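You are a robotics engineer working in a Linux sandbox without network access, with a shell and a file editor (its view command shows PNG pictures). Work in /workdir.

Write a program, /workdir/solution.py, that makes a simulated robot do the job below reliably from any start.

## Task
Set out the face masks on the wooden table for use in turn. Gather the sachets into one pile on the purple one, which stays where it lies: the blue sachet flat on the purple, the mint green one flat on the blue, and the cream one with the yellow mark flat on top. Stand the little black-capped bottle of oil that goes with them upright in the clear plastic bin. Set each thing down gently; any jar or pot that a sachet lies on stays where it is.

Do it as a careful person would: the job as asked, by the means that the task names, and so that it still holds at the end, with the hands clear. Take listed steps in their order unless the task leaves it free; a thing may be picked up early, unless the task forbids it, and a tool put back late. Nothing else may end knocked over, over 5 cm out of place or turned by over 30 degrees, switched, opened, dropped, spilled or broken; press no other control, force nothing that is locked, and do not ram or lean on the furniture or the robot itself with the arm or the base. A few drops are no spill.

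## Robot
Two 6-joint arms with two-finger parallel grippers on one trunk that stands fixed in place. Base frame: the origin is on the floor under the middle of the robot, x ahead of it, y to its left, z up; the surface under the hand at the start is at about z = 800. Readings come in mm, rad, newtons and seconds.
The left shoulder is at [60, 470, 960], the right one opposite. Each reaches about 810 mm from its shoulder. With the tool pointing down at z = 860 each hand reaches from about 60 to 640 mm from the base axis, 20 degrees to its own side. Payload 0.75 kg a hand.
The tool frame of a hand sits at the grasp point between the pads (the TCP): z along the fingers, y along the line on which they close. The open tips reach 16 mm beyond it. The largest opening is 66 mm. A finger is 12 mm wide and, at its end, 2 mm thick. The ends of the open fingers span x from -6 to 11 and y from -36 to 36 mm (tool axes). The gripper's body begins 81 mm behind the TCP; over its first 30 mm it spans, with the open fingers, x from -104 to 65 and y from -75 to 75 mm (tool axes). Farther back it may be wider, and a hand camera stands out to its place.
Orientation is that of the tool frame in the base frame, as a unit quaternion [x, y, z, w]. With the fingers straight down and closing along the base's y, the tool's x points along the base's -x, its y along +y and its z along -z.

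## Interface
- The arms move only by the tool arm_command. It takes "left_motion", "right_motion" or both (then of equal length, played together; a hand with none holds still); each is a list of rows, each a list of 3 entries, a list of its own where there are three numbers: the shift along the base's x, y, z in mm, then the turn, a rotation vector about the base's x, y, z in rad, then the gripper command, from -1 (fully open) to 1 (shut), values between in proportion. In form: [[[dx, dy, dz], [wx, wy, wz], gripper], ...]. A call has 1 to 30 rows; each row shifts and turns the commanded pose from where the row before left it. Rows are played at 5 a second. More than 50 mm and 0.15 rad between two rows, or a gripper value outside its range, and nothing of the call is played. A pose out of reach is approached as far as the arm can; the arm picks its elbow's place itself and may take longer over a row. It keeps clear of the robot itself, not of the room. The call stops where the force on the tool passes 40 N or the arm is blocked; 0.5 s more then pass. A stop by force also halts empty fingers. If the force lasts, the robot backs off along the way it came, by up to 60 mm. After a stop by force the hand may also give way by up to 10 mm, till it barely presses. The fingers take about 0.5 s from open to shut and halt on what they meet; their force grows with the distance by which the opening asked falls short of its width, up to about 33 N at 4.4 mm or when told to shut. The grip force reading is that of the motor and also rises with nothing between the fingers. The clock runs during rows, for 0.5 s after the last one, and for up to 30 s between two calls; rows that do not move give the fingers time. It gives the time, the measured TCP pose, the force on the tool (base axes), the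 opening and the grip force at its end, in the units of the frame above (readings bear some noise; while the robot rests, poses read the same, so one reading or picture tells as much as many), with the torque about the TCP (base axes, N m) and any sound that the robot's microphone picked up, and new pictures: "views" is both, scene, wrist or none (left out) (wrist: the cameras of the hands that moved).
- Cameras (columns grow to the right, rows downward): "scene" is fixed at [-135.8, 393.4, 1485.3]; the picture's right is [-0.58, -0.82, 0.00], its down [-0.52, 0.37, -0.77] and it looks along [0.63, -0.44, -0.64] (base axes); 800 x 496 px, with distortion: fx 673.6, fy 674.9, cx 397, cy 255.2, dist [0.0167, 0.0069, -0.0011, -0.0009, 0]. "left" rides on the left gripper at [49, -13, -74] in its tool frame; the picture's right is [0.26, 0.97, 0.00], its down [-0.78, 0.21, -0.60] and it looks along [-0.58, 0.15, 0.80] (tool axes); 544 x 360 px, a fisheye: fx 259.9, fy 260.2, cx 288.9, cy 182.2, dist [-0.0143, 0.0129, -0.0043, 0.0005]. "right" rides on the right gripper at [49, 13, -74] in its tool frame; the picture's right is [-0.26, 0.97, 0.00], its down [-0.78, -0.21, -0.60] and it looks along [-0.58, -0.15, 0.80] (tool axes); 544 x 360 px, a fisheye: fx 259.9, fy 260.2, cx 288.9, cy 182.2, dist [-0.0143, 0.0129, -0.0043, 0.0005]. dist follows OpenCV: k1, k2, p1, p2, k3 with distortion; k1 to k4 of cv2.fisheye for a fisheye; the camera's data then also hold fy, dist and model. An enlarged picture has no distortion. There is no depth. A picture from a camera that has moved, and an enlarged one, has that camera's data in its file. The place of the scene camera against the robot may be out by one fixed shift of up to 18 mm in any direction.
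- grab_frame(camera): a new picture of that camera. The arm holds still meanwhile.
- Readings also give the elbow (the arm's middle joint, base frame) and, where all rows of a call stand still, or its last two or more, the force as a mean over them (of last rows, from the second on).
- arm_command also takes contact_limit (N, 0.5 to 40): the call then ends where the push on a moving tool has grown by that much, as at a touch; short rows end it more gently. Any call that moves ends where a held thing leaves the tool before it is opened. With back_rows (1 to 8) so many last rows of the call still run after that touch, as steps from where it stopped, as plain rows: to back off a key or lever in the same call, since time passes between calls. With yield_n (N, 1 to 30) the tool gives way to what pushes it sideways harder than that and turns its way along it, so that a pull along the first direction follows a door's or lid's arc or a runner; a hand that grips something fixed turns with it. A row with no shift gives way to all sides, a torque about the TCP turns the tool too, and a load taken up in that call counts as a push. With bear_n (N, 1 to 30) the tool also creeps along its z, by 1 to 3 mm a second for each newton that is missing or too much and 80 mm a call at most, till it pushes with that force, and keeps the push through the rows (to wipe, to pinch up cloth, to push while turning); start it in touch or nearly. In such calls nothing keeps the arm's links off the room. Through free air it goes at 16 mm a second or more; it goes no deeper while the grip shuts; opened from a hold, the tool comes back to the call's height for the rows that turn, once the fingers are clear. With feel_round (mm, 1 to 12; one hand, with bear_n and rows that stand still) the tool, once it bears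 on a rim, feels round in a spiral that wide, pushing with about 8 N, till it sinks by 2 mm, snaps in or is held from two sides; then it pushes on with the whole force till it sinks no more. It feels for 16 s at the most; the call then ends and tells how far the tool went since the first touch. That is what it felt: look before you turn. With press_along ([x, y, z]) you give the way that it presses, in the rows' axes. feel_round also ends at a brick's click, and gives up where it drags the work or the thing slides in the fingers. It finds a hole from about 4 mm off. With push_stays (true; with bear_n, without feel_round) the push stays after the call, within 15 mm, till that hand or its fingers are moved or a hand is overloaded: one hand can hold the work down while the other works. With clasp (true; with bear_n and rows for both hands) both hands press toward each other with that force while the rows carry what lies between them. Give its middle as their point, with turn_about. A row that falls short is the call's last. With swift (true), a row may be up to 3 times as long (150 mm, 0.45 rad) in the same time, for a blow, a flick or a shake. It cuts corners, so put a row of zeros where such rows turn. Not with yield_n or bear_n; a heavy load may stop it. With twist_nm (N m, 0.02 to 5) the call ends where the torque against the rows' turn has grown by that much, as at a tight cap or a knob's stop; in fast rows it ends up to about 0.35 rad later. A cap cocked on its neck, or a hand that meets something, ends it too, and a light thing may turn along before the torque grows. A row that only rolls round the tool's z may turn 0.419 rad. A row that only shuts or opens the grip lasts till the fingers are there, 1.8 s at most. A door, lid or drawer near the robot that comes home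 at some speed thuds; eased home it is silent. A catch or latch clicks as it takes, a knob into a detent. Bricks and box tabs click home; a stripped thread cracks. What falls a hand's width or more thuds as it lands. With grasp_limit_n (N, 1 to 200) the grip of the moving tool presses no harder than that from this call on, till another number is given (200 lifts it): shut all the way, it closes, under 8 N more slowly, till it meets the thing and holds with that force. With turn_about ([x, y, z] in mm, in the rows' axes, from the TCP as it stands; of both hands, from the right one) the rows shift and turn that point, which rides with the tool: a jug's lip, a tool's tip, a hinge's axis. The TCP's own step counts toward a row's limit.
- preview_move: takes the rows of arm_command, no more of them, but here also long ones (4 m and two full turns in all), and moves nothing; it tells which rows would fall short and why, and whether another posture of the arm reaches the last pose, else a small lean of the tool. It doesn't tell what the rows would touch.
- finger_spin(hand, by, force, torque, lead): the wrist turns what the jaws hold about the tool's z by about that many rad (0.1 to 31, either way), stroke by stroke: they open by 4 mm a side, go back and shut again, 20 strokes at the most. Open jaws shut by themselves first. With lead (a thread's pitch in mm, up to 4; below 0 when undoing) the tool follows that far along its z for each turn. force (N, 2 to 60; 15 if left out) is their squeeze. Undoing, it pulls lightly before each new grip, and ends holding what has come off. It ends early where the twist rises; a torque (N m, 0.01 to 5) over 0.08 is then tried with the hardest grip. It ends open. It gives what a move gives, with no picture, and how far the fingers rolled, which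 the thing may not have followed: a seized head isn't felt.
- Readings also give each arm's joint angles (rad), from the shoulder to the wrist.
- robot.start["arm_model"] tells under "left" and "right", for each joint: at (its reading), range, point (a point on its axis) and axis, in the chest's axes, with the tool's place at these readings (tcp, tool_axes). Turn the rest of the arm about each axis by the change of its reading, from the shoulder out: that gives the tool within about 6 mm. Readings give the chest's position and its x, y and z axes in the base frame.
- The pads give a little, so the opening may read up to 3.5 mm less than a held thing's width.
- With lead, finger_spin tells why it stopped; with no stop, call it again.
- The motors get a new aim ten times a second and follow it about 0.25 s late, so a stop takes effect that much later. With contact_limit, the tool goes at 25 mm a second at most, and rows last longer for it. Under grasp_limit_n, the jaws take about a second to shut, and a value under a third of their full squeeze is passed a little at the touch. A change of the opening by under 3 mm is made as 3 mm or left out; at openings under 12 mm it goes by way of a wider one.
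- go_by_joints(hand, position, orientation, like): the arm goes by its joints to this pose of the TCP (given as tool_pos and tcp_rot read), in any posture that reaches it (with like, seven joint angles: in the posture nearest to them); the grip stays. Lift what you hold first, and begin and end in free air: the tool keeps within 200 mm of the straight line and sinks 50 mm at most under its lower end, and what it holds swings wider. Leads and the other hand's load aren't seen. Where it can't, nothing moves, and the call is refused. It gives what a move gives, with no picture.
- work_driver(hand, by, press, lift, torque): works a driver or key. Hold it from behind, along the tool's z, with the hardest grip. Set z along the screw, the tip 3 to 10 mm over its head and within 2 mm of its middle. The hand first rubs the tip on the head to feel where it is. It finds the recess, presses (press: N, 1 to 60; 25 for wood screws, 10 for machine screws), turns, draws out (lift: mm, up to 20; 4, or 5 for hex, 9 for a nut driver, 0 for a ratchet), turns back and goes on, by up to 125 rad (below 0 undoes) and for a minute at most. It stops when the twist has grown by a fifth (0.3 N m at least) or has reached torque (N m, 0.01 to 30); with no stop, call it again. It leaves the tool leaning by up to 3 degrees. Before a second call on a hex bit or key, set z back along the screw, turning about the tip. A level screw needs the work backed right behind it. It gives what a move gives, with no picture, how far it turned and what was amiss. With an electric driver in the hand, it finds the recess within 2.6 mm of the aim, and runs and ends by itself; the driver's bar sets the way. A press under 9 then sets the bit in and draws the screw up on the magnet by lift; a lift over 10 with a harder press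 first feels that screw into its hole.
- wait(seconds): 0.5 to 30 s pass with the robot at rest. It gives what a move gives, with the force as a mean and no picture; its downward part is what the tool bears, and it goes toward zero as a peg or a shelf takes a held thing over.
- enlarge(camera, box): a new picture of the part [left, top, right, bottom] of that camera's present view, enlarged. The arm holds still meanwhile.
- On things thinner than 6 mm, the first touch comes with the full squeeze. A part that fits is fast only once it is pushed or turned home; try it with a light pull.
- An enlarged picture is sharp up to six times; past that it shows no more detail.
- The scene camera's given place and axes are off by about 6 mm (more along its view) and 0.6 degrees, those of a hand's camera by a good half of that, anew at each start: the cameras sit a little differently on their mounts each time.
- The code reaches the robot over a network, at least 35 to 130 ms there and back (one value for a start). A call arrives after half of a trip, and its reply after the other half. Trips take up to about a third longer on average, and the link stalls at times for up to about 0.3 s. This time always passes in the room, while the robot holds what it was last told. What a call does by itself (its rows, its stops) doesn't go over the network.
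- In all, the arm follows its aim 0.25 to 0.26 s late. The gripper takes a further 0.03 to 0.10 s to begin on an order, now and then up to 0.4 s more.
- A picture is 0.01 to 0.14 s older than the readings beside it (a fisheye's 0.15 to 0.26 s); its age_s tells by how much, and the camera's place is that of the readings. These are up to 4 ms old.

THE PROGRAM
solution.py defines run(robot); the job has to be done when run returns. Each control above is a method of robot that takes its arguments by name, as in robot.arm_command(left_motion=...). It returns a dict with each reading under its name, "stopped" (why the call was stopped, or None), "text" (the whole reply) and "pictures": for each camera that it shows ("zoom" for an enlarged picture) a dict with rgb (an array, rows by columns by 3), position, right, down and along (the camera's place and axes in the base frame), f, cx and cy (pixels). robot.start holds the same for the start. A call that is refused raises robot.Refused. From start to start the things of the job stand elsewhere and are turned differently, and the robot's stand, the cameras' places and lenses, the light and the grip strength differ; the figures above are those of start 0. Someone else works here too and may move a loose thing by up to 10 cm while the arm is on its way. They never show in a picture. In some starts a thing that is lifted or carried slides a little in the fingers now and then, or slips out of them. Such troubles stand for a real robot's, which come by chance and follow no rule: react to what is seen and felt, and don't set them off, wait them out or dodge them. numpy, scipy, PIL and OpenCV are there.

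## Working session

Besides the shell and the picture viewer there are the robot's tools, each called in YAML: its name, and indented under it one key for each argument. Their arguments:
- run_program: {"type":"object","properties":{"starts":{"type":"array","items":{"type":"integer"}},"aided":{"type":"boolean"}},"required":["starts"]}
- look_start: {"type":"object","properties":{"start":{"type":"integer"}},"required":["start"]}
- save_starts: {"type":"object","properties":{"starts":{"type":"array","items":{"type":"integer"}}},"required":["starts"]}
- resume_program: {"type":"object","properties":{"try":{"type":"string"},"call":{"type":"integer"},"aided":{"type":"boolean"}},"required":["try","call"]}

Start 0 reads:
time: 0.0
left_tool_pos: [299.9, 189.6, 1111.7]
left_tcp_rot: [0.001, 1.0, 0.004, -0.003]
left_ft_force: [-1.0, -0.2, 0.4]
left_torque: [0.02, -0.01, -0.03]
left_width: 66.0
left_finger_force: 0.1
left_joint angles: [0.864, 0.056, 0.0, 1.332, 0.0, 1.766, 0.86]
left_elbow: [109.0, 412.0, 1255.8]
right_tool_pos: [348.5, -62.3, 1008.3]
right_tcp_rot: [-0.001, 1.0, -0.006, -0.003]
right_ft_force: [-0.2, 0.4, 0.2]
right_torque: [0.0, 0.0, 0.02]
right_width: 66.0
right_finger_force: 0.0
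right_joint angles: [0.955, 0.529, 0.0, 0.979, 0.0, 1.648, 0.953]
right_elbow: [177.1, -304.1, 1188.7]
chest position: [0.1, 0.1, 959.8]
chest axes: [[1.0, 0.0, 0.0], [0.0, 1.0, 0.0], [0.0, 0.0, 1.0]]
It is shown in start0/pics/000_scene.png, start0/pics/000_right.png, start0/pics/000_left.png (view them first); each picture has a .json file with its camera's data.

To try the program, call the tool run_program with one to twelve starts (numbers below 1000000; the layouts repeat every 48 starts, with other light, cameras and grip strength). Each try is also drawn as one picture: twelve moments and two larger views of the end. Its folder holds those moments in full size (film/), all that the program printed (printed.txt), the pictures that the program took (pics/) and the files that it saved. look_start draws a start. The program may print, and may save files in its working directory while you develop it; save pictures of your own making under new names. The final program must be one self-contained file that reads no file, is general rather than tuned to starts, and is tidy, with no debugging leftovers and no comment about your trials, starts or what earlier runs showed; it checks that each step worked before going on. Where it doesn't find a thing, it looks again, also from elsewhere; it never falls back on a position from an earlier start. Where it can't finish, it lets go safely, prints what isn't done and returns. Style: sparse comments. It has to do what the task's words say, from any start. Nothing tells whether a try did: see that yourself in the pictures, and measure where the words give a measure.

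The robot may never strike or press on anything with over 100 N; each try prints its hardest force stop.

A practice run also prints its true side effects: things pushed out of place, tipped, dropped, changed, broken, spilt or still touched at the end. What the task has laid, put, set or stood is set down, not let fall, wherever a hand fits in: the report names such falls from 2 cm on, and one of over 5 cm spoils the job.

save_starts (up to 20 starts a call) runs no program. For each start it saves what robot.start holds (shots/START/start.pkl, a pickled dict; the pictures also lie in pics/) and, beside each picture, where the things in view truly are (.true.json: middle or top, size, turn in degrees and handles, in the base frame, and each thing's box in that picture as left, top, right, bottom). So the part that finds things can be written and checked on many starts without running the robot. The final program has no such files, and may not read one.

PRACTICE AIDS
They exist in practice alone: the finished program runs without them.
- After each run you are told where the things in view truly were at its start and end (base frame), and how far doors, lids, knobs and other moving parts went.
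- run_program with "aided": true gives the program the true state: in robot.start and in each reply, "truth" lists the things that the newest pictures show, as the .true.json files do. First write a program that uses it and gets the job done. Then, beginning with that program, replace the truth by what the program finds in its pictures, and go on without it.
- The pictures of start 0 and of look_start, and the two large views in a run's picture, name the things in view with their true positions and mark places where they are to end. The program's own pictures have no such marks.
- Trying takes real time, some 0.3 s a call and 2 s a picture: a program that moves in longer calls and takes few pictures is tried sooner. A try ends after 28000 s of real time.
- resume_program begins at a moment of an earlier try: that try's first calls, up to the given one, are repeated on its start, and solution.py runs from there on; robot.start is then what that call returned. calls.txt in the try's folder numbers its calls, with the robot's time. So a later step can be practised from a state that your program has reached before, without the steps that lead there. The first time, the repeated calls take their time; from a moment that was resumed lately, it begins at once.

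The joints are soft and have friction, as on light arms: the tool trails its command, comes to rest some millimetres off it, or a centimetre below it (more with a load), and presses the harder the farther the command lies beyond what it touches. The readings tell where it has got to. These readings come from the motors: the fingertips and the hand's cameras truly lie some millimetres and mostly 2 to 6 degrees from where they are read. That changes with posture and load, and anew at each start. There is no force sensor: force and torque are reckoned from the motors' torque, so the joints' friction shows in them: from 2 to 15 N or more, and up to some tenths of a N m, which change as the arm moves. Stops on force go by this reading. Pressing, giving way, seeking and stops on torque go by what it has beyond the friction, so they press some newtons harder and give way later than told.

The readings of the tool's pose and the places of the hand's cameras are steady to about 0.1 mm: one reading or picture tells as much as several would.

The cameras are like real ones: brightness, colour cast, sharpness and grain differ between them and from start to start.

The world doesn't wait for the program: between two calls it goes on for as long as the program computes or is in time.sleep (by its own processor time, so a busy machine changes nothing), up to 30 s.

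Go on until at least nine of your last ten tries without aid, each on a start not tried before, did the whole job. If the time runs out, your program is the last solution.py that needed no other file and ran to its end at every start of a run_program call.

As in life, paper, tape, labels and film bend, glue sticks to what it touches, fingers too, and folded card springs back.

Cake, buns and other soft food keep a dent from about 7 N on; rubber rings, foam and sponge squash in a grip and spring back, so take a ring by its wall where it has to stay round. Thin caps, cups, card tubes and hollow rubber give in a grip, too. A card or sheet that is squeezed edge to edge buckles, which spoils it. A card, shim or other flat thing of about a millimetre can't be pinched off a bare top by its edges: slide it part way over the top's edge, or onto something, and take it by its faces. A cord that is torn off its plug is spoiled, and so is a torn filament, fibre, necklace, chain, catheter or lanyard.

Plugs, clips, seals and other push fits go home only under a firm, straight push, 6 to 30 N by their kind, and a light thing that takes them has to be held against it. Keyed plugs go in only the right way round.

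```bash
cd /workdir; ls -laR . | head -50; cat start0/pics/*.json; python3 -V; nproc; free -g; python3 -c "import cv2, scipy, numpy; print(cv2.__version__, scipy.__version__, numpy.__version__)"; pip list 2>/dev/null
```

```text
.:
total 16
drwxr-xr-x  4 agent agent 4096 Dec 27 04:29 .
drwxr-xr-x 22 root  root  4096 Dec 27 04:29 ..
drwxr-xr-x  2 agent agent 4096 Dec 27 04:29 pics
drwxr-xr-x  3 agent agent 4096 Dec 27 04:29 start0

./pics:
total 8
drwxr-xr-x 2 agent agent 4096 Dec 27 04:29 .
drwxr-xr-x 4 agent agent 4096 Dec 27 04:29 ..

./start0:
total 12
drwxr-xr-x 3 agent agent 4096 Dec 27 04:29 .
drwxr-xr-x 4 agent agent 4096 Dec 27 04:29 ..
drwxr-xr-x 2 agent agent 4096 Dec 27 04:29 pics

./start0/pics:
total 1016
drwxr-xr-x 2 agent agent   4096 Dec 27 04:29 .
drwxr-xr-x 3 agent agent   4096 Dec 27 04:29 ..
-rw-r--r-- 1 agent agent    273 Jan  1  1970 000_left.json
-rw-r--r-- 1 agent agent 253162 Jan  1  1970 000_left.png
-rw-r--r-- 1 agent agent    275 Jan  1  1970 000_right.json
-rw-r--r-- 1 agent agent 237684 Jan  1  1970 000_right.png
-rw-r--r-- 1 agent agent    277 Jan  1  1970 000_scene.json
-rw-r--r-- 1 agent agent 521429 Jan  1  1970 000_scene.png
{"position": [250.1, 176.1, 1185.6], "right": [-0.2547, 0.9669, 0.0101], "down": [0.7807, 0.1994, 0.5921], "along": [0.5706, 0.1587, -0.8057], "f": 259.9, "cx": 288.9, "cy": 182.2, "fy": 260.2, "dist": [-0.0143, 0.0129, -0.0043, 0.0005], "model": "fisheye", "age_s": 0.171}{"position": [300.1, -49.0, 1082.6], "right": [0.2551, 0.9668, -0.0127], "down": [0.7809, -0.1983, 0.5923], "along": [0.5701, -0.1611, -0.8056], "f": 259.9, "cx": 288.9, "cy": 182.2, "fy": 260.2, "dist": [-0.0143, 0.0129, -0.0043, 0.0005], "model": "fisheye", "age_s": 0.226}{"position": [-135.8, 393.4, 1485.3], "right": [-0.5771, -0.8167, 0.0], "down":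 [-0.5232, 0.3697, -0.7679], "along": [0.6271, -0.4431, -0.6406], "f": 673.6, "cx": 397.0, "cy": 255.2, "fy": 674.9, "dist": [0.0167, 0.0069, -0.0011, -0.0009, 0], "model": "radial", "age_s": 0.085}Python 3.13.15
2
               total        used        free      shared  buff/cache   available
Mem:               3           0           3           0           0           3
Swap:              0           0           0
4.12.0 1.16.1 2.3.5
```

View /workdir/start0/pics/000_scene.png

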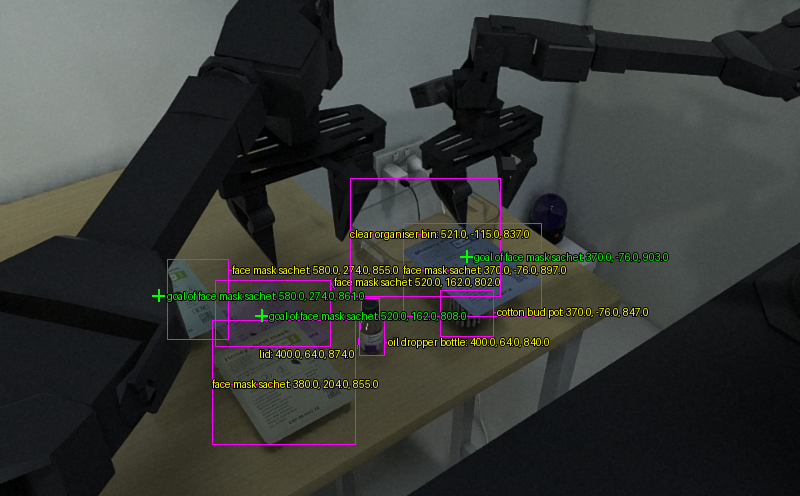

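View /workdir/start0/pics/000_right.png

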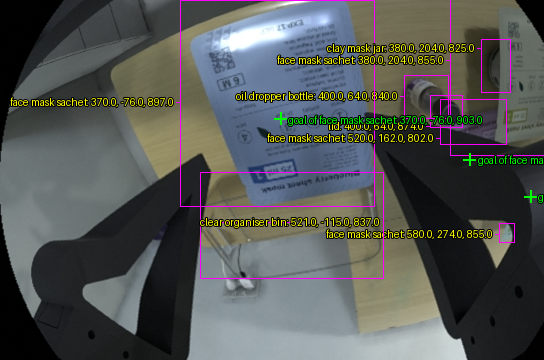

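View /workdir/start0/pics/000_left.png

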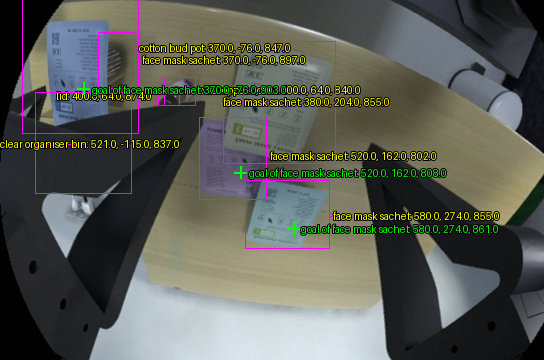

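save_starts:
  starts: [0,1,2,3,4,5,6,7,8,9,10,11,12,13,14,15,16,17,18,19]

```text
shots/0: start.pkl, pics/000_scene.true.json, pics/000_right.true.json, pics/000_left.true.json
shots/1: start.pkl, pics/000_scene.true.json, pics/000_right.true.json, pics/000_left.true.json
shots/2: start.pkl, pics/000_scene.true.json, pics/000_right.true.json, pics/000_left.true.json
shots/3: start.pkl, pics/000_scene.true.json, pics/000_right.true.json, pics/000_left.true.json
shots/4: start.pkl, pics/000_scene.true.json, pics/000_right.true.json, pics/000_left.true.json
shots/5: start.pkl, pics/000_scene.true.json, pics/000_right.true.json, pics/000_left.true.json
shots/6: start.pkl, pics/000_scene.true.json, pics/000_right.true.json, pics/000_left.true.json
shots/7: start.pkl, pics/000_scene.true.json, pics/000_right.true.json, pics/000_left.true.json
shots/8: start.pkl, pics/000_scene.true.json, pics/000_right.true.json, pics/000_left.true.json
shots/9: start.pkl, pics/000_scene.true.json, pics/000_right.true.json, pics/000_left.true.json
shots/10: start.pkl, pics/000_scene.true.json, pics/000_right.true.json, pics/000_left.true.json
shots/11: start.pkl, pics/000_scene.true.json, pics/000_right.true.json, pics/000_left.true.json
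shots/12: start.pkl, pics/000_scene.true.json, pics/000_right.true.json, pics/000_left.true.json
shots/13: start.pkl, pics/000_scene.true.json, pics/000_right.true.json, pics/000_left.true.json
shots/14: start.pkl, pics/000_scene.true.json, pics/000_right.true.json, pics/000_left.true.json
shots/15: start.pkl, pics/000_scene.true.json, pics/000_right.true.json, pics/000_left.true.json
shots/16: start.pkl, pics/000_scene.true.json, pics/000_right.true.json, pics/000_left.true.json
shots/17: start.pkl, pics/000_scene.true.json, pics/000_right.true.json, pics/000_left.true.json
shots/18: start.pkl, pics/000_scene.true.json, pics/000_right.true.json, pics/000_left.true.json
shots/19: start.pkl, pics/000_scene.true.json, pics/000_right.true.json, pics/000_left.true.json
```

look_start:
  start: 1

```text
time: 0.0
left_tool_pos: [367.5, 200.4, 1009.4]
left_tcp_rot: [0.001, 1.0, 0.003, -0.004]
left_ft_force: [0.0, -0.9, -0.5]
left_torque: [-0.02, -0.02, 0.01]
left_width: 66.0
left_finger_force: 0.1
left_joint angles: [0.721, 0.183, 0.0, 1.504, 0.0, 1.464, 0.719]
left_elbow: [145.3, 395.1, 1243.9]
right_tool_pos: [276.4, -86.4, 1081.2]
right_tcp_rot: [-0.001, 1.0, -0.005, -0.003]
right_ft_force: [0.6, 0.7, -0.4]
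right_torque: [0.01, 0.01, 0.01]
right_width: 66.0
right_finger_force: 0.0
right_joint angles: [1.058, 0.307, 0.0, 1.086, 0.0, 1.761, 1.054]
right_elbow: [132.9, -341.1, 1228.0]
chest position: [-0.1, -0.0, 960.0]
chest axes: [[1.0, 0.0, 0.0], [0.0, 1.0, 0.0], [0.0, 0.0, 1.0]]
pictures: runs/002_start1/pics/000_scene.png, runs/002_start1/pics/000_right.png, runs/002_start1/pics/000_left.png
```

```bash
cd /workdir; ls -R shots/0 runs; cat shots/0/pics/000_scene.true.json; echo; python3 -c "
import pickle,numpy as np
d=pickle.load(open('shots/0/start.pkl','rb'))
for k,v in d.items():
    if k=='pictures':
        for c,p in v.items(): print(c,{a:(b.shape if hasattr(b,'shape') and b.ndim>1 else b) for a,b in p.items()})
    else: print(k,repr(v))
"
```

```text
runs:
002_start1

runs/002_start1:
pics

runs/002_start1/pics:
000_left.json
000_left.png
000_right.json
000_right.png
000_scene.json
000_scene.png

shots/0:
pics
start.pkl

shots/0/pics:
000_left.json
000_left.png
000_left.true.json
000_right.json
000_right.png
000_right.true.json
000_scene.json
000_scene.png
000_scene.true.json
{"time_s": 0.0, "things": [{"name": "oil dropper bottle", "centre": [400.0, 64.0, 840.0], "size": [32.0, 32.0, 80.0], "yaw": -90.0, "tilt": 0, "foot_top_z": [800.0, 880.0], "box": [359, 315, 384, 355]}, {"name": "face mask sachet", "centre": [370.0, -76.0, 897.0], "size": [115.0, 158.0, 5.0], "yaw": -90.0, "tilt": 0, "foot_top_z": [895.0, 900.0], "box": [403, 223, 541, 316]}, {"name": "face mask sachet", "centre": [520.0, 162.0, 802.0], "size": [115.0, 158.0, 5.0], "yaw": 96.0, "tilt": 0, "foot_top_z": [800.0, 805.0], "box": [215, 280, 330, 346]}, {"name": "face mask sachet", "centre": [580.0, 274.0, 855.0], "size": [115.0, 158.0, 5.0], "yaw": -90.0, "tilt": 0, "foot_top_z": [853.0, 858.0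], "box": [167, 259, 228, 339]}, {"name": "face mask sachet", "centre": [380.0, 204.0, 855.0], "size": [115.0, 158.0, 5.0], "yaw": -90.0, "tilt": 0, "foot_top_z": [853.0, 858.0], "box": [212, 320, 355, 444]}, {"name": "cotton bud pot", "centre": [370.0, -76.0, 847.0], "size": [74.0, 74.0, 95.0], "yaw": -90.0, "tilt": 0, "foot_top_z": [800.0, 895.0], "box": [440, 290, 493, 336]}, {"name": "lid", "centre": [400.0, 64.0, 874.0], "size": [24.0, 24.0, 18.0], "yaw": -90.0, "tilt": 0, "foot_top_z": [865.0, 883.0], "box": [361, 298, 379, 319]}, {"name": "clear organiser bin", "centre": [521.0, -115.0, 837.0], "size": [146.0, 206.0, 75.0], "yaw": -176.0, "tilt": 0, "foot_top_z": [800.0, 875.0], "box": [350, 178, 500, 296]}, {"name": "clay mask jar", "centre": [380.0, 204.0, 825.0], "size": [64.0, 64.0, 49.0], "yaw": -90.0, "tilt": 0, "foot_top_z": [800.0, 849.0]}]}
stopped None
text 'time: 0.0\nleft_tool_pos: [299.9, 189.6, 1111.7]\nleft_tcp_rot: [0.001, 1.0, 0.004, -0.003]\nleft_ft_force: [-1.0, -0.2, 0.4]\nleft_torque: [0.02, -0.01, -0.03]\nleft_width: 66.0\nleft_finger_force: 0.1\nleft_joint angles: [0.864, 0.056, 0.0, 1.332, 0.0, 1.766, 0.86]\nleft_elbow: [109.0, 412.0, 1255.8]\nright_tool_pos: [348.5, -62.3, 1008.3]\nright_tcp_rot: [-0.001, 1.0, -0.006, -0.003]\nright_ft_force: [-0.2, 0.4, 0.2]\nright_torque: [0.0, 0.0, 0.02]\nright_width: 66.0\nright_finger_force: 0.0\nright_joint angles: [0.955, 0.529, 0.0, 0.979, 0.0, 1.648, 0.953]\nright_elbow: [177.1, -304.1, 1188.7]\nchest position: [0.1, 0.1, 959.8]\nchest axes: [[1.0, 0.0, 0.0], [0.0, 1.0, 0.0], [0.0, 0.0, 1.0]]'
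time 0.0
left_tool_pos [299.9, 189.6, 1111.7]
left_tcp_rot [0.001, 1.0, 0.004, -0.003]
left_ft_force [-1.0, -0.2, 0.4]
left_torque [0.02, -0.01, -0.03]
left_width 66.0
left_finger_force 0.1
left_joint angles [0.864, 0.056, 0.0, 1.332, 0.0, 1.766, 0.86]
left_elbow [109.0, 412.0, 1255.8]
right_tool_pos [348.5, -62.3, 1008.3]
right_tcp_rot [-0.001, 1.0, -0.006, -0.003]
right_ft_force [-0.2, 0.4, 0.2]
right_torque [0.0, 0.0, 0.02]
right_width 66.0
right_finger_force 0.0
right_joint angles [0.955, 0.529, 0.0, 0.979, 0.0, 1.648, 0.953]
right_elbow [177.1, -304.1, 1188.7]
chest position [0.1, 0.1, 959.8]
chest axes [[1.0, 0.0, 0.0], [0.0, 1.0, 0.0], [0.0, 0.0, 1.0]]
scene {'position': array([-135.8,  393.4, 1485.3]), 'right': array([-0.5771, -0.8167,  0.    ]), 'down': array([-0.5232,  0.3697, -0.7679]), 'along': array([ 0.6271, -0.4431, -0.6406]), 'f': 673.6, 'cx': 397.0, 'cy': 255.2, 'fy': 674.9, 'dist': array([ 0.0167,  0.0069, -0.0011, -0.0009,  0.    ]), 'model': 'radial', 'age_s': 0.085, 'rgb': (496, 800, 3)}
right {'position': array([ 300.1,  -49. , 1082.6]), 'right': array([ 0.2551,  0.9668, -0.0127]), 'down': array([ 0.7809, -0.1983,  0.5923]), 'along': array([ 0.5701, -0.1611, -0.8056]), 'f': 259.9, 'cx': 288.9, 'cy': 182.2, 'fy': 260.2, 'dist': array([-0.0143,  0.0129, -0.0043,  0.0005]), 'model': 'fisheye', 'age_s': 0.226, 'rgb': (360, 544, 3)}
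left {'position': array([ 250.1,  176.1, 1185.6]), 'right': array([-0.2547,  0.9669,  0.0101]), 'down': array([0.7807, 0.1994, 0.5921]), 'along': array([ 0.5706,  0.1587, -0.8057]), 'f': 259.9, 'cx': 288.9, 'cy': 182.2, 'fy': 260.2, 'dist': array([-0.0143,  0.0129, -0.0043,  0.0005]), 'model': 'fisheye', 'age_s': 0.171, 'rgb': (360, 544, 3)}
arm_model {'left': {'at': [0.86324, 0.05533, 0.0, 1.33081, 0.00035, 1.76592, 0.86097], 'range': [[-3.05433, 3.05433], [-1.81514, 1.22173], [0.0, 0.0], [0.03491, 3.10669], [-3.05433, 3.05433], [-1.8326, 2.19911], [-3.05433, 3.05433]], 'point': [[60.0, 470.0, -48.1], [60.0, 470.0, 0.0], [60.0, 470.0, 0.0], [109.4, 412.2, 296.2], [237.2, 262.8, 333.0], [301.1, 188.1, 351.3], [300.3, 188.9, 246.6]], 'axis': [[0.0, 0.0, -1.0], [0.76, 0.6499, 0.0], [0.0, 0.0, 0.0], [0.76, 0.6499, 0.0], [-0.6389, 0.7471, -0.1836], [0.76, 0.6499, -0.0004], [0.0071, -0.0077, 0.9999]], 'slides': [False, False, False, False, False, False, False], 'tcp': [299.7, 189.6, 151.6], 'tool_axes': [[-1.0, 0.0015, 0.0063], [0.0016, 1.0, 0.0077], [-0.0063, 0.0077, -1.0]]}, 'right': {'at': [0.95504, 0.52866, 0.0, 0.97843, -0.00017, 1.64829, 0.9533], 'range': [[-3.05433, 3.05433], [-1.81514, 1.22173], [0.0, 0.0], [0.03491, 3.10669], [-3.05433, 3.05433], [-1.8326, 2.19911], [-3.05433, 3.05433]], 'point': [[60.0, -470.0, -48.0], [60.0, -470.0, 0.0], [60.0, -470.0, 0.0], [177.1, -304.5, 229.0], [292.4, -141.5, 241.7], [350.0, -60.1, 248.1], [349.2, -61.3, 143.4]], 'axis': [[0.0, 0.0, 1.0], [-0.8164, 0.5775, 0.0], [0.0, 0.0, 0.0], [-0.8164, 0.5775, 0.0], [0.5763, 0.8147, 0.0636], [-0.8164, 0.5775, -0.0001], [-0.0079, -0.0114, -0.9999]], 'slides': [False, False, False, False, False, False, False], 'tcp': [348.5, -62.3, 48.4], 'tool_axes': [[-1.0, -0.0009, 0.0071], [-0.001, 0.9999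, -0.0114], [-0.0071, -0.0114, -0.9999]]}}
```

save_starts:
  starts: [20,21,22,23,24,25,26,27,28,29,30,31,32,33,34,35,36,37,38,39]

```text
shots/20: start.pkl, pics/000_scene.true.json, pics/000_right.true.json, pics/000_left.true.json
shots/21: start.pkl, pics/000_scene.true.json, pics/000_right.true.json, pics/000_left.true.json
shots/22: start.pkl, pics/000_scene.true.json, pics/000_right.true.json, pics/000_left.true.json
shots/23: start.pkl, pics/000_scene.true.json, pics/000_right.true.json, pics/000_left.true.json
shots/24: start.pkl, pics/000_scene.true.json, pics/000_right.true.json, pics/000_left.true.json
shots/25: start.pkl, pics/000_scene.true.json, pics/000_right.true.json, pics/000_left.true.json
shots/26: start.pkl, pics/000_scene.true.json, pics/000_right.true.json, pics/000_left.true.json
shots/27: start.pkl, pics/000_scene.true.json, pics/000_right.true.json, pics/000_left.true.json
shots/28: start.pkl, pics/000_scene.true.json, pics/000_right.true.json, pics/000_left.true.json
shots/29: start.pkl, pics/000_scene.true.json, pics/000_right.true.json, pics/000_left.true.json
shots/30: start.pkl, pics/000_scene.true.json, pics/000_right.true.json, pics/000_left.true.json
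shots/31: start.pkl, pics/000_scene.true.json, pics/000_right.true.json, pics/000_left.true.json
shots/32: start.pkl, pics/000_scene.true.json, pics/000_right.true.json, pics/000_left.true.json
shots/33: start.pkl, pics/000_scene.true.json, pics/000_right.true.json, pics/000_left.true.json
shots/34: start.pkl, pics/000_scene.true.json, pics/000_right.true.json, pics/000_left.true.json
shots/35: start.pkl, pics/000_scene.true.json, pics/000_right.true.json, pics/000_left.true.json
shots/36: start.pkl, pics/000_scene.true.json, pics/000_right.true.json, pics/000_left.true.json
shots/37: start.pkl, pics/000_scene.true.json, pics/000_right.true.json, pics/000_left.true.json
shots/38: start.pkl, pics/000_scene.true.json, pics/000_right.true.json, pics/000_left.true.json
shots/39: start.pkl, pics/000_scene.true.json, pics/000_right.true.json, pics/000_left.true.json
```

save_starts:
  starts: [40,41,42,43,44,45,46,47]

```text
shots/40: start.pkl, pics/000_scene.true.json, pics/000_right.true.json, pics/000_left.true.json
shots/41: start.pkl, pics/000_scene.true.json, pics/000_right.true.json, pics/000_left.true.json
shots/42: start.pkl, pics/000_scene.true.json, pics/000_right.true.json, pics/000_left.true.json
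shots/43: start.pkl, pics/000_scene.true.json, pics/000_right.true.json, pics/000_left.true.json
shots/44: start.pkl, pics/000_scene.true.json, pics/000_right.true.json, pics/000_left.true.json
shots/45: start.pkl, pics/000_scene.true.json, pics/000_right.true.json, pics/000_left.true.json
shots/46: start.pkl, pics/000_scene.true.json, pics/000_right.true.json, pics/000_left.true.json
shots/47: start.pkl, pics/000_scene.true.json, pics/000_right.true.json, pics/000_left.true.json
```

```bash
cd /workdir; mkdir -p tools view; cat > tools/lay.py <<'E'
import json,glob,pickle
for s in range(48):
    T={}
    for c in ['scene','left','right']:
        for t in json.load(open(f'shots/{s}/pics/000_{c}.true.json'))['things']:
            T[(t['name'],tuple(t['centre']))]=t
    d=pickle.load(open(f'shots/{s}/start.pkl','rb'))
    print('== ',s,d['left_tool_pos'],d['right_tool_pos'],d['pictures']['scene']['position'])
    for k,t in sorted(T.items()):
        if t['name']=='lid': continue
        print('   ',t['name'][:18].ljust(18),[int(x) for x in t['centre']],[int(x) for x in t['size']],int(t['yaw']),t['tilt'] or '')
E
python3 tools/lay.py | head -230
```

```text
==  0 [299.9, 189.6, 1111.7] [348.5, -62.3, 1008.3] [-135.8  393.4 1485.3]
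    clay mask jar      [380, 204, 825] [64, 64, 49] -90 
    clear organiser bi [521, -115, 837] [146, 206, 75] -176 
    cotton bud pot     [370, -76, 847] [74, 74, 95] -90 
    face mask sachet   [370, -76, 897] [115, 158, 5] -90 
    face mask sachet   [380, 204, 855] [115, 158, 5] -90 
    face mask sachet   [520, 162, 802] [115, 158, 5] 96 
    face mask sachet   [580, 274, 855] [115, 158, 5] -90 
    oil dropper bottle [400, 64, 840] [32, 32, 80] -90 Traceback (most recent call last):
  File "/workdir/tools/lay.py", line 6, in <module>
    T[(t['name'],tuple(t['centre']))]=t
                       ~^^^^^^^^^^
KeyError: 'centre'
```

```bash
cd /workdir; cat > tools/mont.py <<'E'
import pickle,numpy as np,cv2,sys
for g in range(8):
    ims=[]
    for s in range(g*6,g*6+6):
        d=pickle.load(open(f'shots/{s}/start.pkl','rb'))
        im=d['pictures']['scene']['rgb'][:,:,::-1].copy()
        cv2.putText(im,str(s),(10,30),0,1,(0,255,255),2)
        ims.append(im)
    cv2.imwrite(f'view/m{g}.png',np.vstack([np.hstack(ims[i:i+2]) for i in (0,2,4)]))
E
python3 tools/mont.py
```

```text
(no output)
```

View /workdir/view/m0.png

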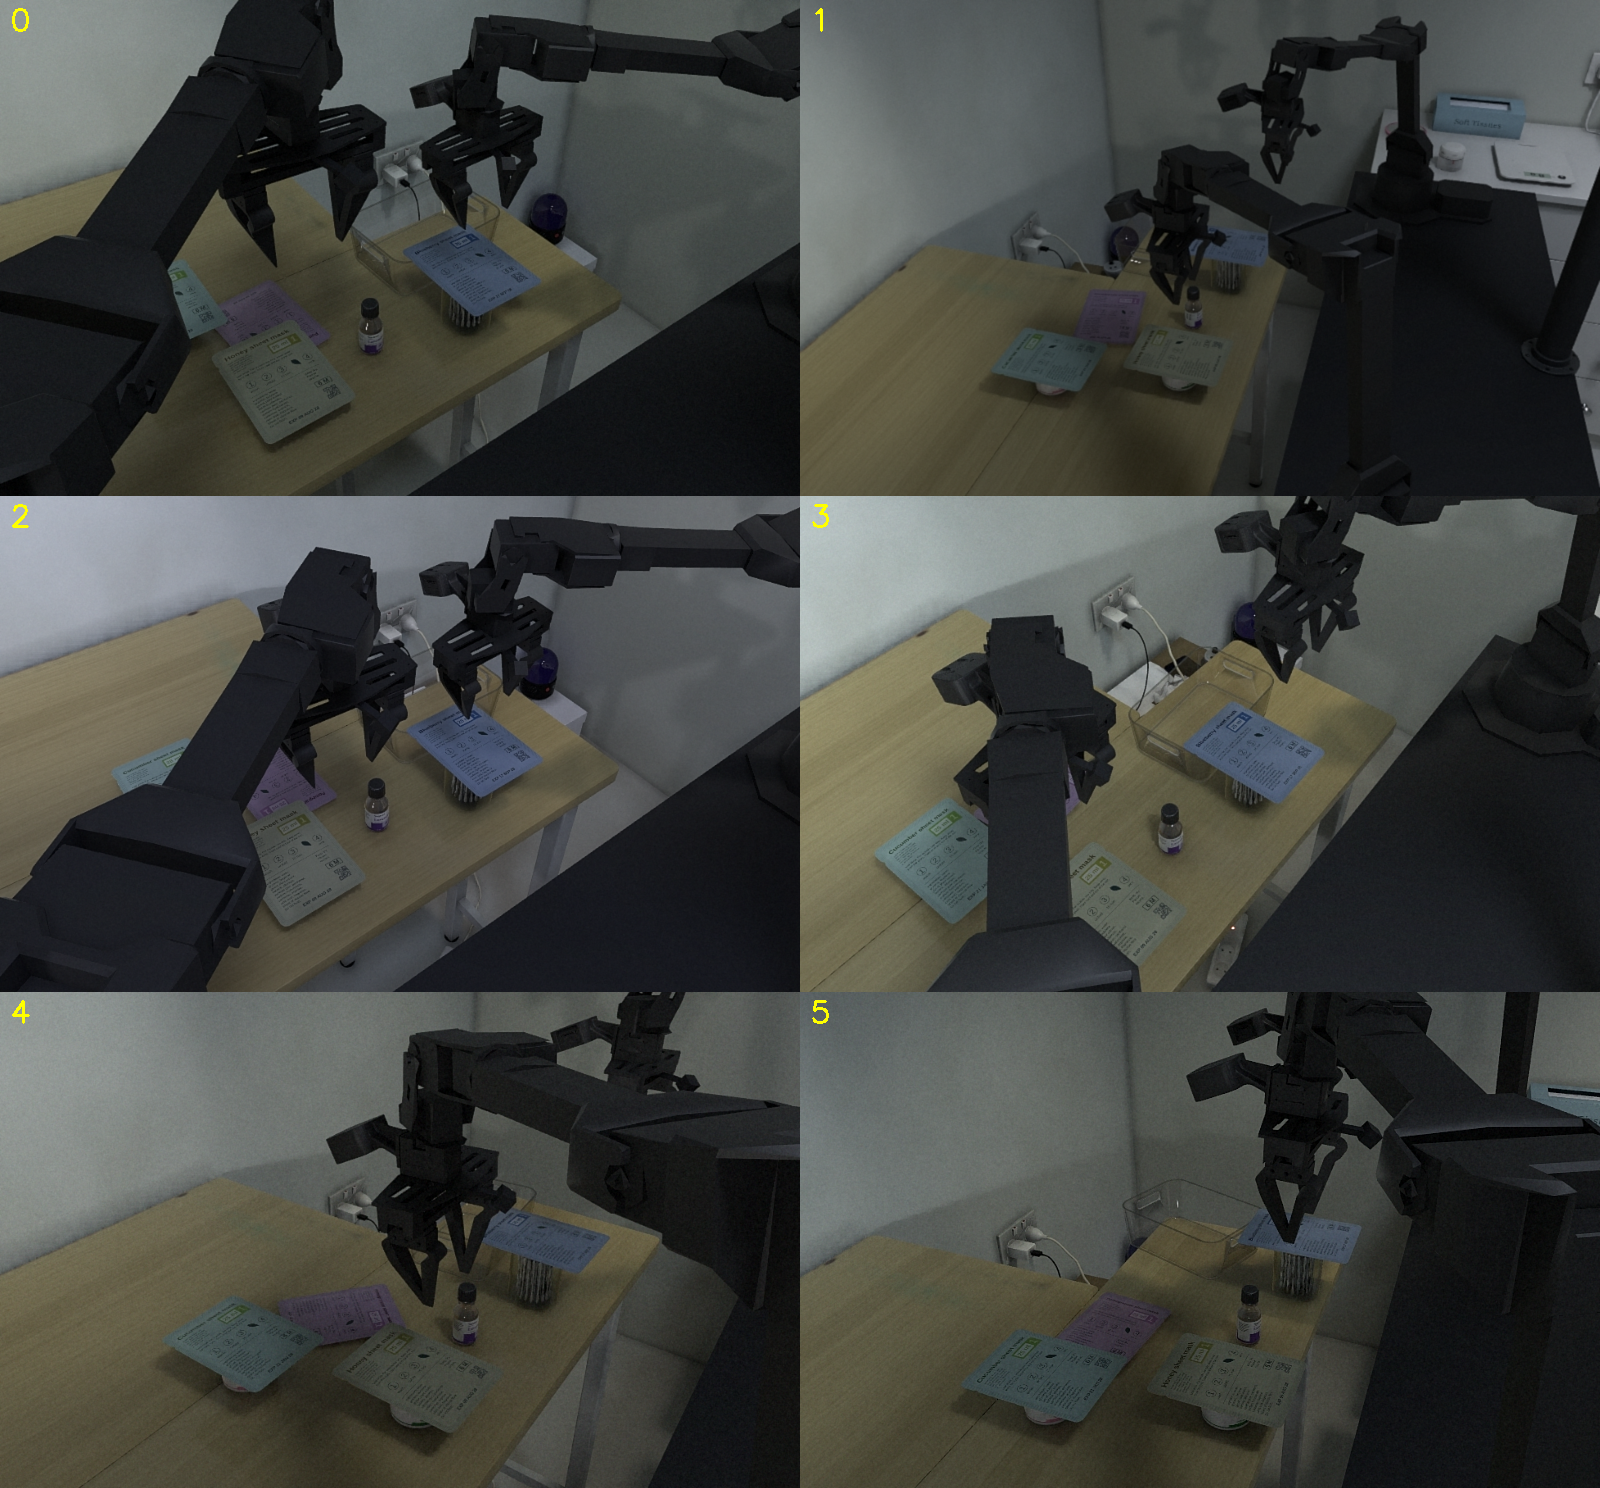

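```bash
cd /workdir; cat shots/1/pics/000_scene.true.json; echo; cat > tools/lay.py <<'E'
import json,glob,pickle
for s in range(48):
    T={}
    for c in ['scene','left','right']:
        for t in json.load(open(f'shots/{s}/pics/000_{c}.true.json'))['things']:
            if 'centre' not in t: continue
            T[(t['name'],tuple(t['centre']))]=t
    d=pickle.load(open(f'shots/{s}/start.pkl','rb'))
    o=[]
    for k,t in sorted(T.items()):
        n=t['name']
        if n=='face mask sachet': n='S'
        elif n=='clear organiser bin': n='bin'
        elif n=='oil dropper bottle': n='oil'
        else: continue
        o.append('%s(%d,%d,%d|%d%s)'%(n,*t['centre'],t['yaw'],' t%s'%t['tilt'] if t['tilt'] else ''))
    print(s,' '.join(o))
E
python3 tools/lay.py; python3 - <<'E'
import json,collections,pickle,numpy as np
C=collections.defaultdict(set)
for s in range(48):
    for c in ['scene','left','right']:
        for t in json.load(open(f'/workdir/shots/{s}/pics/000_{c}.true.json'))['things']:
            C[t['name']].add((tuple(t.get('size',())),tuple(t.get('foot_top_z',()))))
for k,v in C.items(): print(k,len(v),sorted(v)[:6])
for s in range(0,48,3):
    d=pickle.load(open(f'/workdir/shots/{s}/start.pkl','rb'))
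    print(s,d['left_tool_pos'],d['right_tool_pos'],d['pictures']['scene']['position'],d['pictures']['scene']['f'],d['pictures']['left']['f'],d['pictures']['left']['rgb'].shape,d['arm_model']['left']['point'][1],d['chest position'])
E
```

```text
{"time_s": 0.0, "things": [{"name": "oil dropper bottle", "centre": [400.0, 49.0, 840.0], "size": [32.0, 32.0, 80.0], "yaw": -90.0, "tilt": 0, "foot_top_z": [800.0, 880.0], "box": [385, 299, 403, 330]}, {"name": "clear organiser bin", "top": [535.0, -164.0, 803.0], "size": [122.0, 182.0], "yaw": 178.0}, {"name": "face mask sachet", "centre": [370.0, -91.0, 897.0], "size": [115.0, 158.0, 5.0], "yaw": -90.0, "tilt": 0, "foot_top_z": [895.0, 900.0], "box": [389, 225, 468, 267]}, {"name": "face mask sachet", "centre": [559.0, 69.0, 802.0], "size": [115.0, 158.0, 5.0], "yaw": -168.0, "tilt": 0, "foot_top_z": [800.0, 805.0], "box": [273, 289, 346, 344]}, {"name": "face mask sachet", "centre": [580.0, 259.0, 855.0], "size": [115.0, 158.0, 5.0], "yaw": -90.0, "tilt": 0, "foot_top_z": [853.0, 858.0], "box": [190, 328, 307, 391]}, {"name": "face mask sachet", "centre": [380.0, 189.0, 855.0], "size": [115.0, 158.0, 5.0], "yaw": -90.0, "tilt": 0, "foot_top_z": [853.0, 858.0], "box": [323, 324, 434, 387]}, {"name": "clay mask jar", "centre": [380.0, 189.0, 825.0], "size": [64.0, 64.0, 49.0], "yaw": -90.0, "tilt": 0, "foot_top_z": [800.0, 849.0], "box": [362, 376, 396, 390]}, {"name": "lid", "centre": [400.0, 49.0, 874.0], "size": [24.0, 24.0, 18.0], "yaw": -90.0, "tilt": 0, "foot_top_z": [865.0, 883.0], "box": [386, 285, 399, 301]}, {"name": "cotton bud pot", "centre": [370.0, -91.0, 847.0], "size": [74.0, 74.0, 95.0], "yaw": -90.0, "tilt": 0, "foot_top_z": [800.0, 895.0], "box": [411, 258, 447, 295]}, {"name": "face cream jar", "centre": [580.0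, 259.0, 825.0], "size": [64.0, 64.0, 49.0], "yaw": -90.0, "tilt": 0, "foot_top_z": [800.0, 849.0], "box": [235, 382, 267, 395]}, {"name": "clear organiser bin", "centre": [535.0, -164.0, 837.0], "size": [146.0, 206.0, 75.0], "yaw": 178.0, "tilt": 0, "foot_top_z": [800.0, 875.0], "box": [314, 198, 398, 281]}]}
0 bin(521,-115,837|-176) S(370,-76,897|-90) S(380,204,855|-90) S(520,162,802|96) S(580,274,855|-90) oil(400,64,840|-90)
1 bin(535,-164,837|178) S(370,-91,897|-90) S(380,189,855|-90) S(559,69,802|-168) S(580,259,855|-90) oil(400,49,840|-90)
2 bin(530,-126,837|0) S(370,-76,897|-90) S(380,204,855|-90) S(552,138,802|91) S(580,274,855|-90) oil(400,64,840|-90)
3 bin(451,-131,837|4) S(320,-74,897|-90) S(330,206,855|-90) S(530,276,855|-90) S(555,116,802|-172) oil(350,66,840|-90)
4 bin(564,-148,837|-175) S(420,-74,897|-90) S(430,206,855|-90) S(615,119,802|141) S(630,276,855|-90) oil(450,66,840|-90)
5 bin(512,-211,837|72) S(318,-150,897|-90) S(328,130,855|-90) S(528,200,855|-90) S(532,44,802|176) oil(348,-10,840|-90)
6 bin(517,-167,837|3) S(370,-16,897|-90) S(380,264,855|-90) S(535,188,802|83) S(580,334,855|-90) oil(400,124,840|-90)
7 bin(432,-244,837|-65) S(254,-200,897|-90) S(264,80,855|-90) S(414,-50,802|0) S(464,150,855|-90) oil(284,-60,840|-90)
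8 bin(524,-116,837|-4) S(370,-21,897|-90) S(380,259,855|-90) S(580,329,855|-90) S(595,160,802|-164) oil(400,119,840|-90)
9 bin(530,-134,837|0) S(370,-84,897|-90) S(380,196,855|-90) S(527,90,802|118) S(580,266,855|-90) oil(400,56,840|-90)
10 bin(581,-108,837|-8) S(420,9,897|-90) S(430,289,855|-90) S(610,174,802|-140) S(630,359,855|-90) oil(450,149,840|-90)
11 bin(550,-101,837|176) S(420,-20,897|-90) S(430,260,855|-90) S(628,154,802|-69) S(630,330,855|-90) oil(450,120,840|-90)
12 bin(521,-216,837|-11) S(370,-148,897|-90) S(380,132,855|-90) S(520,44,802|174) S(580,202,855|-90) oil(400,-8,840|-90)
13 bin(520,-184,837|168) S(370,-21,897|-90) S(380,259,855|-90) S(553,44,802|-28) S(580,329,855|-90) oil(400,119,840|-90)
14 bin(516,-106,837|-14) S(370,-58,897|-90) S(380,222,855|-90) S(556,114,802|30) S(580,292,855|-90) oil(400,82,840|-90)
15 bin(397,-276,837|82) S(320,-115,897|-90) S(330,165,855|-90) S(524,36,802|-69) S(530,235,855|-90) oil(350,25,840|-90)
16 bin(505,-180,837|-177) S(370,-70,897|-90) S(380,210,855|-90) S(561,46,802|44) S(580,280,855|-90) oil(400,70,840|-90)
17 bin(480,-218,837|0) S(320,-168,897|-90) S(330,112,855|-90) S(530,182,855|-90) S(536,50,802|170) oil(350,-28,840|-90)
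18 bin(527,-132,837|-163) S(370,-37,897|-90) S(380,243,855|-90) S(580,313,855|-90) S(607,97,802|-87) oil(400,103,840|-90)
19 bin(433,-241,837|-5) S(278,-200,897|-90) S(288,80,855|-90) S(488,150,855|-90) S(565,-23,802|-54) oil(308,-60,840|-90)
20 bin(506,-200,837|69) S(314,-150,897|-90) S(324,130,855|-90) S(524,200,855|-90) S(546,29,802|-33) oil(344,-10,840|-90)
21 bin(527,-109,837|2) S(370,-71,897|-90) S(380,209,855|-90) S(536,114,802|62) S(580,279,855|-90) oil(400,69,840|-90)
22 bin(517,-173,837|11) S(306,-150,897|-90) S(316,130,855|-90) S(516,200,855|-90) S(575,52,802|-58) oil(336,-10,840|-90)
23 bin(519,-202,837|160) S(318,-150,897|-90) S(328,130,855|-90) S(528,200,855|-90) S(577,31,802|-48) oil(348,-10,840|-90)
24 bin(468,-307,837|-83) S(320,-121,897|-90) S(330,159,855|-90) S(530,229,855|-90) S(551,80,802|62) oil(350,19,840|-90)
25 bin(521,-185,837|5) S(370,-109,897|-90) S(380,171,855|-90) S(576,20,802|179) S(580,241,855|-90) oil(400,31,840|-90)
26 bin(530,-41,837|0) S(370,9,897|-90) S(380,289,855|-90) S(580,359,855|-90) S(593,180,802|-56) oil(400,149,840|-90)
27 bin(522,-181,837|-162) S(370,-87,897|-90) S(380,193,855|-90) S(580,263,855|-90) S(661,93,802|-156) oil(400,53,840|-90)
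28 bin(478,-309,837|166) S(320,-246,897|-90) S(330,34,855|-90) S(530,104,855|-90) S(628,-98,802|74) oil(350,-106,840|-90)
29 bin(556,-184,837|178) S(420,-91,897|-90) S(430,189,855|-90) S(618,62,802|44) S(630,259,855|-90) oil(450,49,840|-90)
30 bin(486,-213,837|97) S(313,-150,897|-90) S(323,130,855|-90) S(523,200,855|-90) S(531,-26,802|76) oil(343,-10,840|-90)
31 bin(436,-237,837|-84) S(270,-200,897|-90) S(280,80,855|-90) S(480,150,855|-90) S(570,-20,802|-139) oil(300,-60,840|-90)
32 bin(511,-128,837|2) S(370,-30,897|-90) S(380,250,855|-90) S(580,320,855|-90) S(608,88,802|-169) oil(400,110,840|-90)
33 bin(520,-190,837|-1) S(370,-139,897|-90) S(380,141,855|-90) S(580,211,855|-90) S(635,62,802|-56) oil(400,1,840|-90)
34 bin(562,-64,837|0) S(420,-19,897|-90) S(430,261,855|-90) S(605,156,802|-53) S(630,331,855|-90) oil(450,121,840|-90)
35 bin(419,-242,837|93) S(253,-150,897|-90) S(263,130,855|-90) S(463,200,855|-90) S(476,-7,802|-95) oil(283,-10,840|-90)
36 bin(465,-15,837|2) S(320,29,897|-90) S(330,309,855|-90) S(530,379,855|-90) S(575,256,802|72) oil(350,169,840|-90)
37 bin(522,-176,837|167) S(370,-66,897|-90) S(380,214,855|-90) S(580,284,855|-90) S(609,52,802|14) oil(400,74,840|-90)
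38 bin(529,-134,837|-173) S(370,-77,897|-90) S(380,203,855|-90) S(580,273,855|-90) S(583,86,802|-52) oil(400,63,840|-90)
39 bin(517,-160,837|-95) S(318,-150,897|-90) S(328,130,855|-90) S(528,200,855|-90) S(556,58,802|127) oil(348,-10,840|-90)
40 bin(469,-298,837|173) S(320,-257,897|-90) S(330,23,855|-90) S(530,93,855|-90) S(617,-80,802|-100) oil(350,-117,840|-90)
41 bin(526,-259,837|-158) S(353,-200,897|-90) S(363,80,855|-90) S(563,150,855|-90) S(586,-9,802|-142) oil(383,-60,840|-90)
42 bin(517,-124,837|86) S(370,15,897|-90) S(380,295,855|-90) S(580,365,855|-90) S(618,98,802|-87) oil(400,155,840|-90)
43 bin(592,-66,837|-177) S(420,-19,897|-90) S(430,261,855|-90) S(630,331,855|-90) S(646,169,802|-170) oil(450,121,840|-90)
44 bin(573,-103,837|161) S(420,-76,897|-90) S(430,204,855|-90) S(630,274,855|-90) S(648,115,802|-176) oil(450,64,840|-90)
45 bin(480,-165,837|0) S(320,-115,897|-90) S(330,165,855|-90) S(530,235,855|-90) S(585,68,802|-155) oil(350,25,840|-90)
46 bin(501,-153,837|3) S(370,-39,897|-90) S(380,241,855|-90) S(578,159,802|-180) S(580,311,855|-90) oil(400,101,840|-90)
47 bin(454,-113,837|76) S(320,42,897|-90) S(330,322,855|-90) S(515,195,802|-64) S(530,392,855|-90) oil(350,182,840|-90)
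oil dropper bottle 1 [((32.0, 32.0, 80.0), (800.0, 880.0))]
face mask sachet 3 [((115.0, 158.0, 5.0), (800.0, 805.0)), ((115.0, 158.0, 5.0), (853.0, 858.0)), ((115.0, 158.0, 5.0), (895.0, 900.0))]
cotton bud pot 1 [((74.0, 74.0, 95.0), (800.0, 895.0))]
lid 2 [((24.0, 24.0, 18.0), (865.0, 883.0)), ((72.0, 72.0, 10.0), (843.0, 853.0))]
clear organiser bin 2 [((122.0, 182.0), ()), ((146.0, 206.0, 75.0), (800.0, 875.0))]
clay mask jar 1 [((64.0, 64.0, 49.0), (800.0, 849.0))]
face cream jar 1 [((64.0, 64.0, 49.0), (800.0, 849.0))]
0 [299.9, 189.6, 1111.7] [348.5, -62.3, 1008.3] [-135.8  393.4 1485.3] 673.6 259.9 (360, 544, 3) [60.0, 470.0, 0.0] [0.1, 0.1, 959.8]
3 [349.2, 230.6, 1050.3] [277.2, -85.1, 1082.6] [   9.   456.6 1576.7] 673.6 259.9 (360, 544, 3) [60.0, 470.0, 0.0] [-0.3, 0.0, 960.0]
6 [350.8, 328.2, 1083.6] [282.5, -64.1, 1063.8] [-194.5  414.  1470.1] 673.6 259.9 (360, 544, 3) [60.0, 470.0, 0.0] [-0.0, 0.1, 960.0]
9 [314.4, 162.9, 1045.7] [333.7, -116.6, 1044.8] [ 178.   895.6 1740.3] 673.6 259.9 (360, 544, 3) [60.0, 470.0, 0.0] [0.0, -0.1, 959.8]
12 [371.8, 191.5, 1009.1] [325.2, -141.1, 1009.9] [  91.1 1310.5 1748.2] 673.6 259.9 (360, 544, 3) [60.0, 470.0, 0.0] [0.0, -0.1, 960.1]
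15 [270.4, 106.6, 1077.1] [333.1, -118.8, 1009.3] [ 174.2  629.8 1441. ] 673.6 259.9 (360, 544, 3) [60.0, 470.0, 0.0] [0.0, 0.1, 959.9]
18 [301.3, 187.1, 1124.9] [348.7, -60.0, 1038.4] [ -65.3  391.4 1581.4] 673.6 259.9 (360, 544, 3) [60.0, 470.0, 0.0] [0.0, -0.0, 959.9]
21 [287.3, 207.7, 1131.1] [339.5, -101.1, 1042.0] [ -49.2  974.7 1540.3] 673.6 259.9 (360, 544, 3) [60.0, 470.0, 0.0] [-0.1, 0.3, 960.0]
24 [314.0, 163.6, 1095.6] [336.5, -110.4, 1009.3] [ 142.8 1303.5 1820.8] 673.6 259.9 (360, 544, 3) [60.0, 470.0, 0.0] [-0.1, -0.1, 959.9]
27 [358.4, 216.7, 1045.6] [280.3, -74.4, 1079.8] [  -8.7 1214.8 1888.2] 673.6 259.9 (360, 544, 3) [60.0, 470.0, 0.0] [0.1, -0.1, 960.1]
30 [370.8, 194.4, 1009.7] [329.4, -129.4, 1009.6] [ 209.6  682.  1409.9] 673.6 259.9 (360, 544, 3) [60.0, 470.0, 0.0] [-0.1, -0.1, 959.9]
33 [323.3, 144.3, 1063.7] [341.6, -93.3, 1008.9] [ 105.6  941.7 1519.4] 673.6 259.9 (360, 544, 3) [60.0, 470.0, 0.0] [0.0, -0.0, 959.9]
36 [413.7, 415.0, 1094.3] [290.3, -1.9, 1053.3] [ -36.7  392.7 1642.2] 673.6 259.9 (360, 544, 3) [60.0, 470.0, 0.0] [0.1, -0.1, 959.9]
39 [305.5, 179.7, 1111.2] [373.9, -187.0, 1009.1] [-350.2  748.2 1543.6] 673.6 259.9 (360, 544, 3) [60.0, 470.0, 0.0] [-0.0, 0.1, 960.1]
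42 [332.1, 303.9, 1080.6] [350.8, -48.2, 1031.1] [ -78.8  641.  1909.8] 673.6 259.9 (360, 544, 3) [60.0, 470.0, 0.0] [-0.1, 0.1, 959.9]
45 [375.5, 184.4, 1009.6] [335.5, -112.7, 1052.1] [ 197.6  691.1 1362.3] 673.6 259.9 (360, 544, 3) [60.0, 470.0, 0.0] [0.1, 0.2, 959.9]
```

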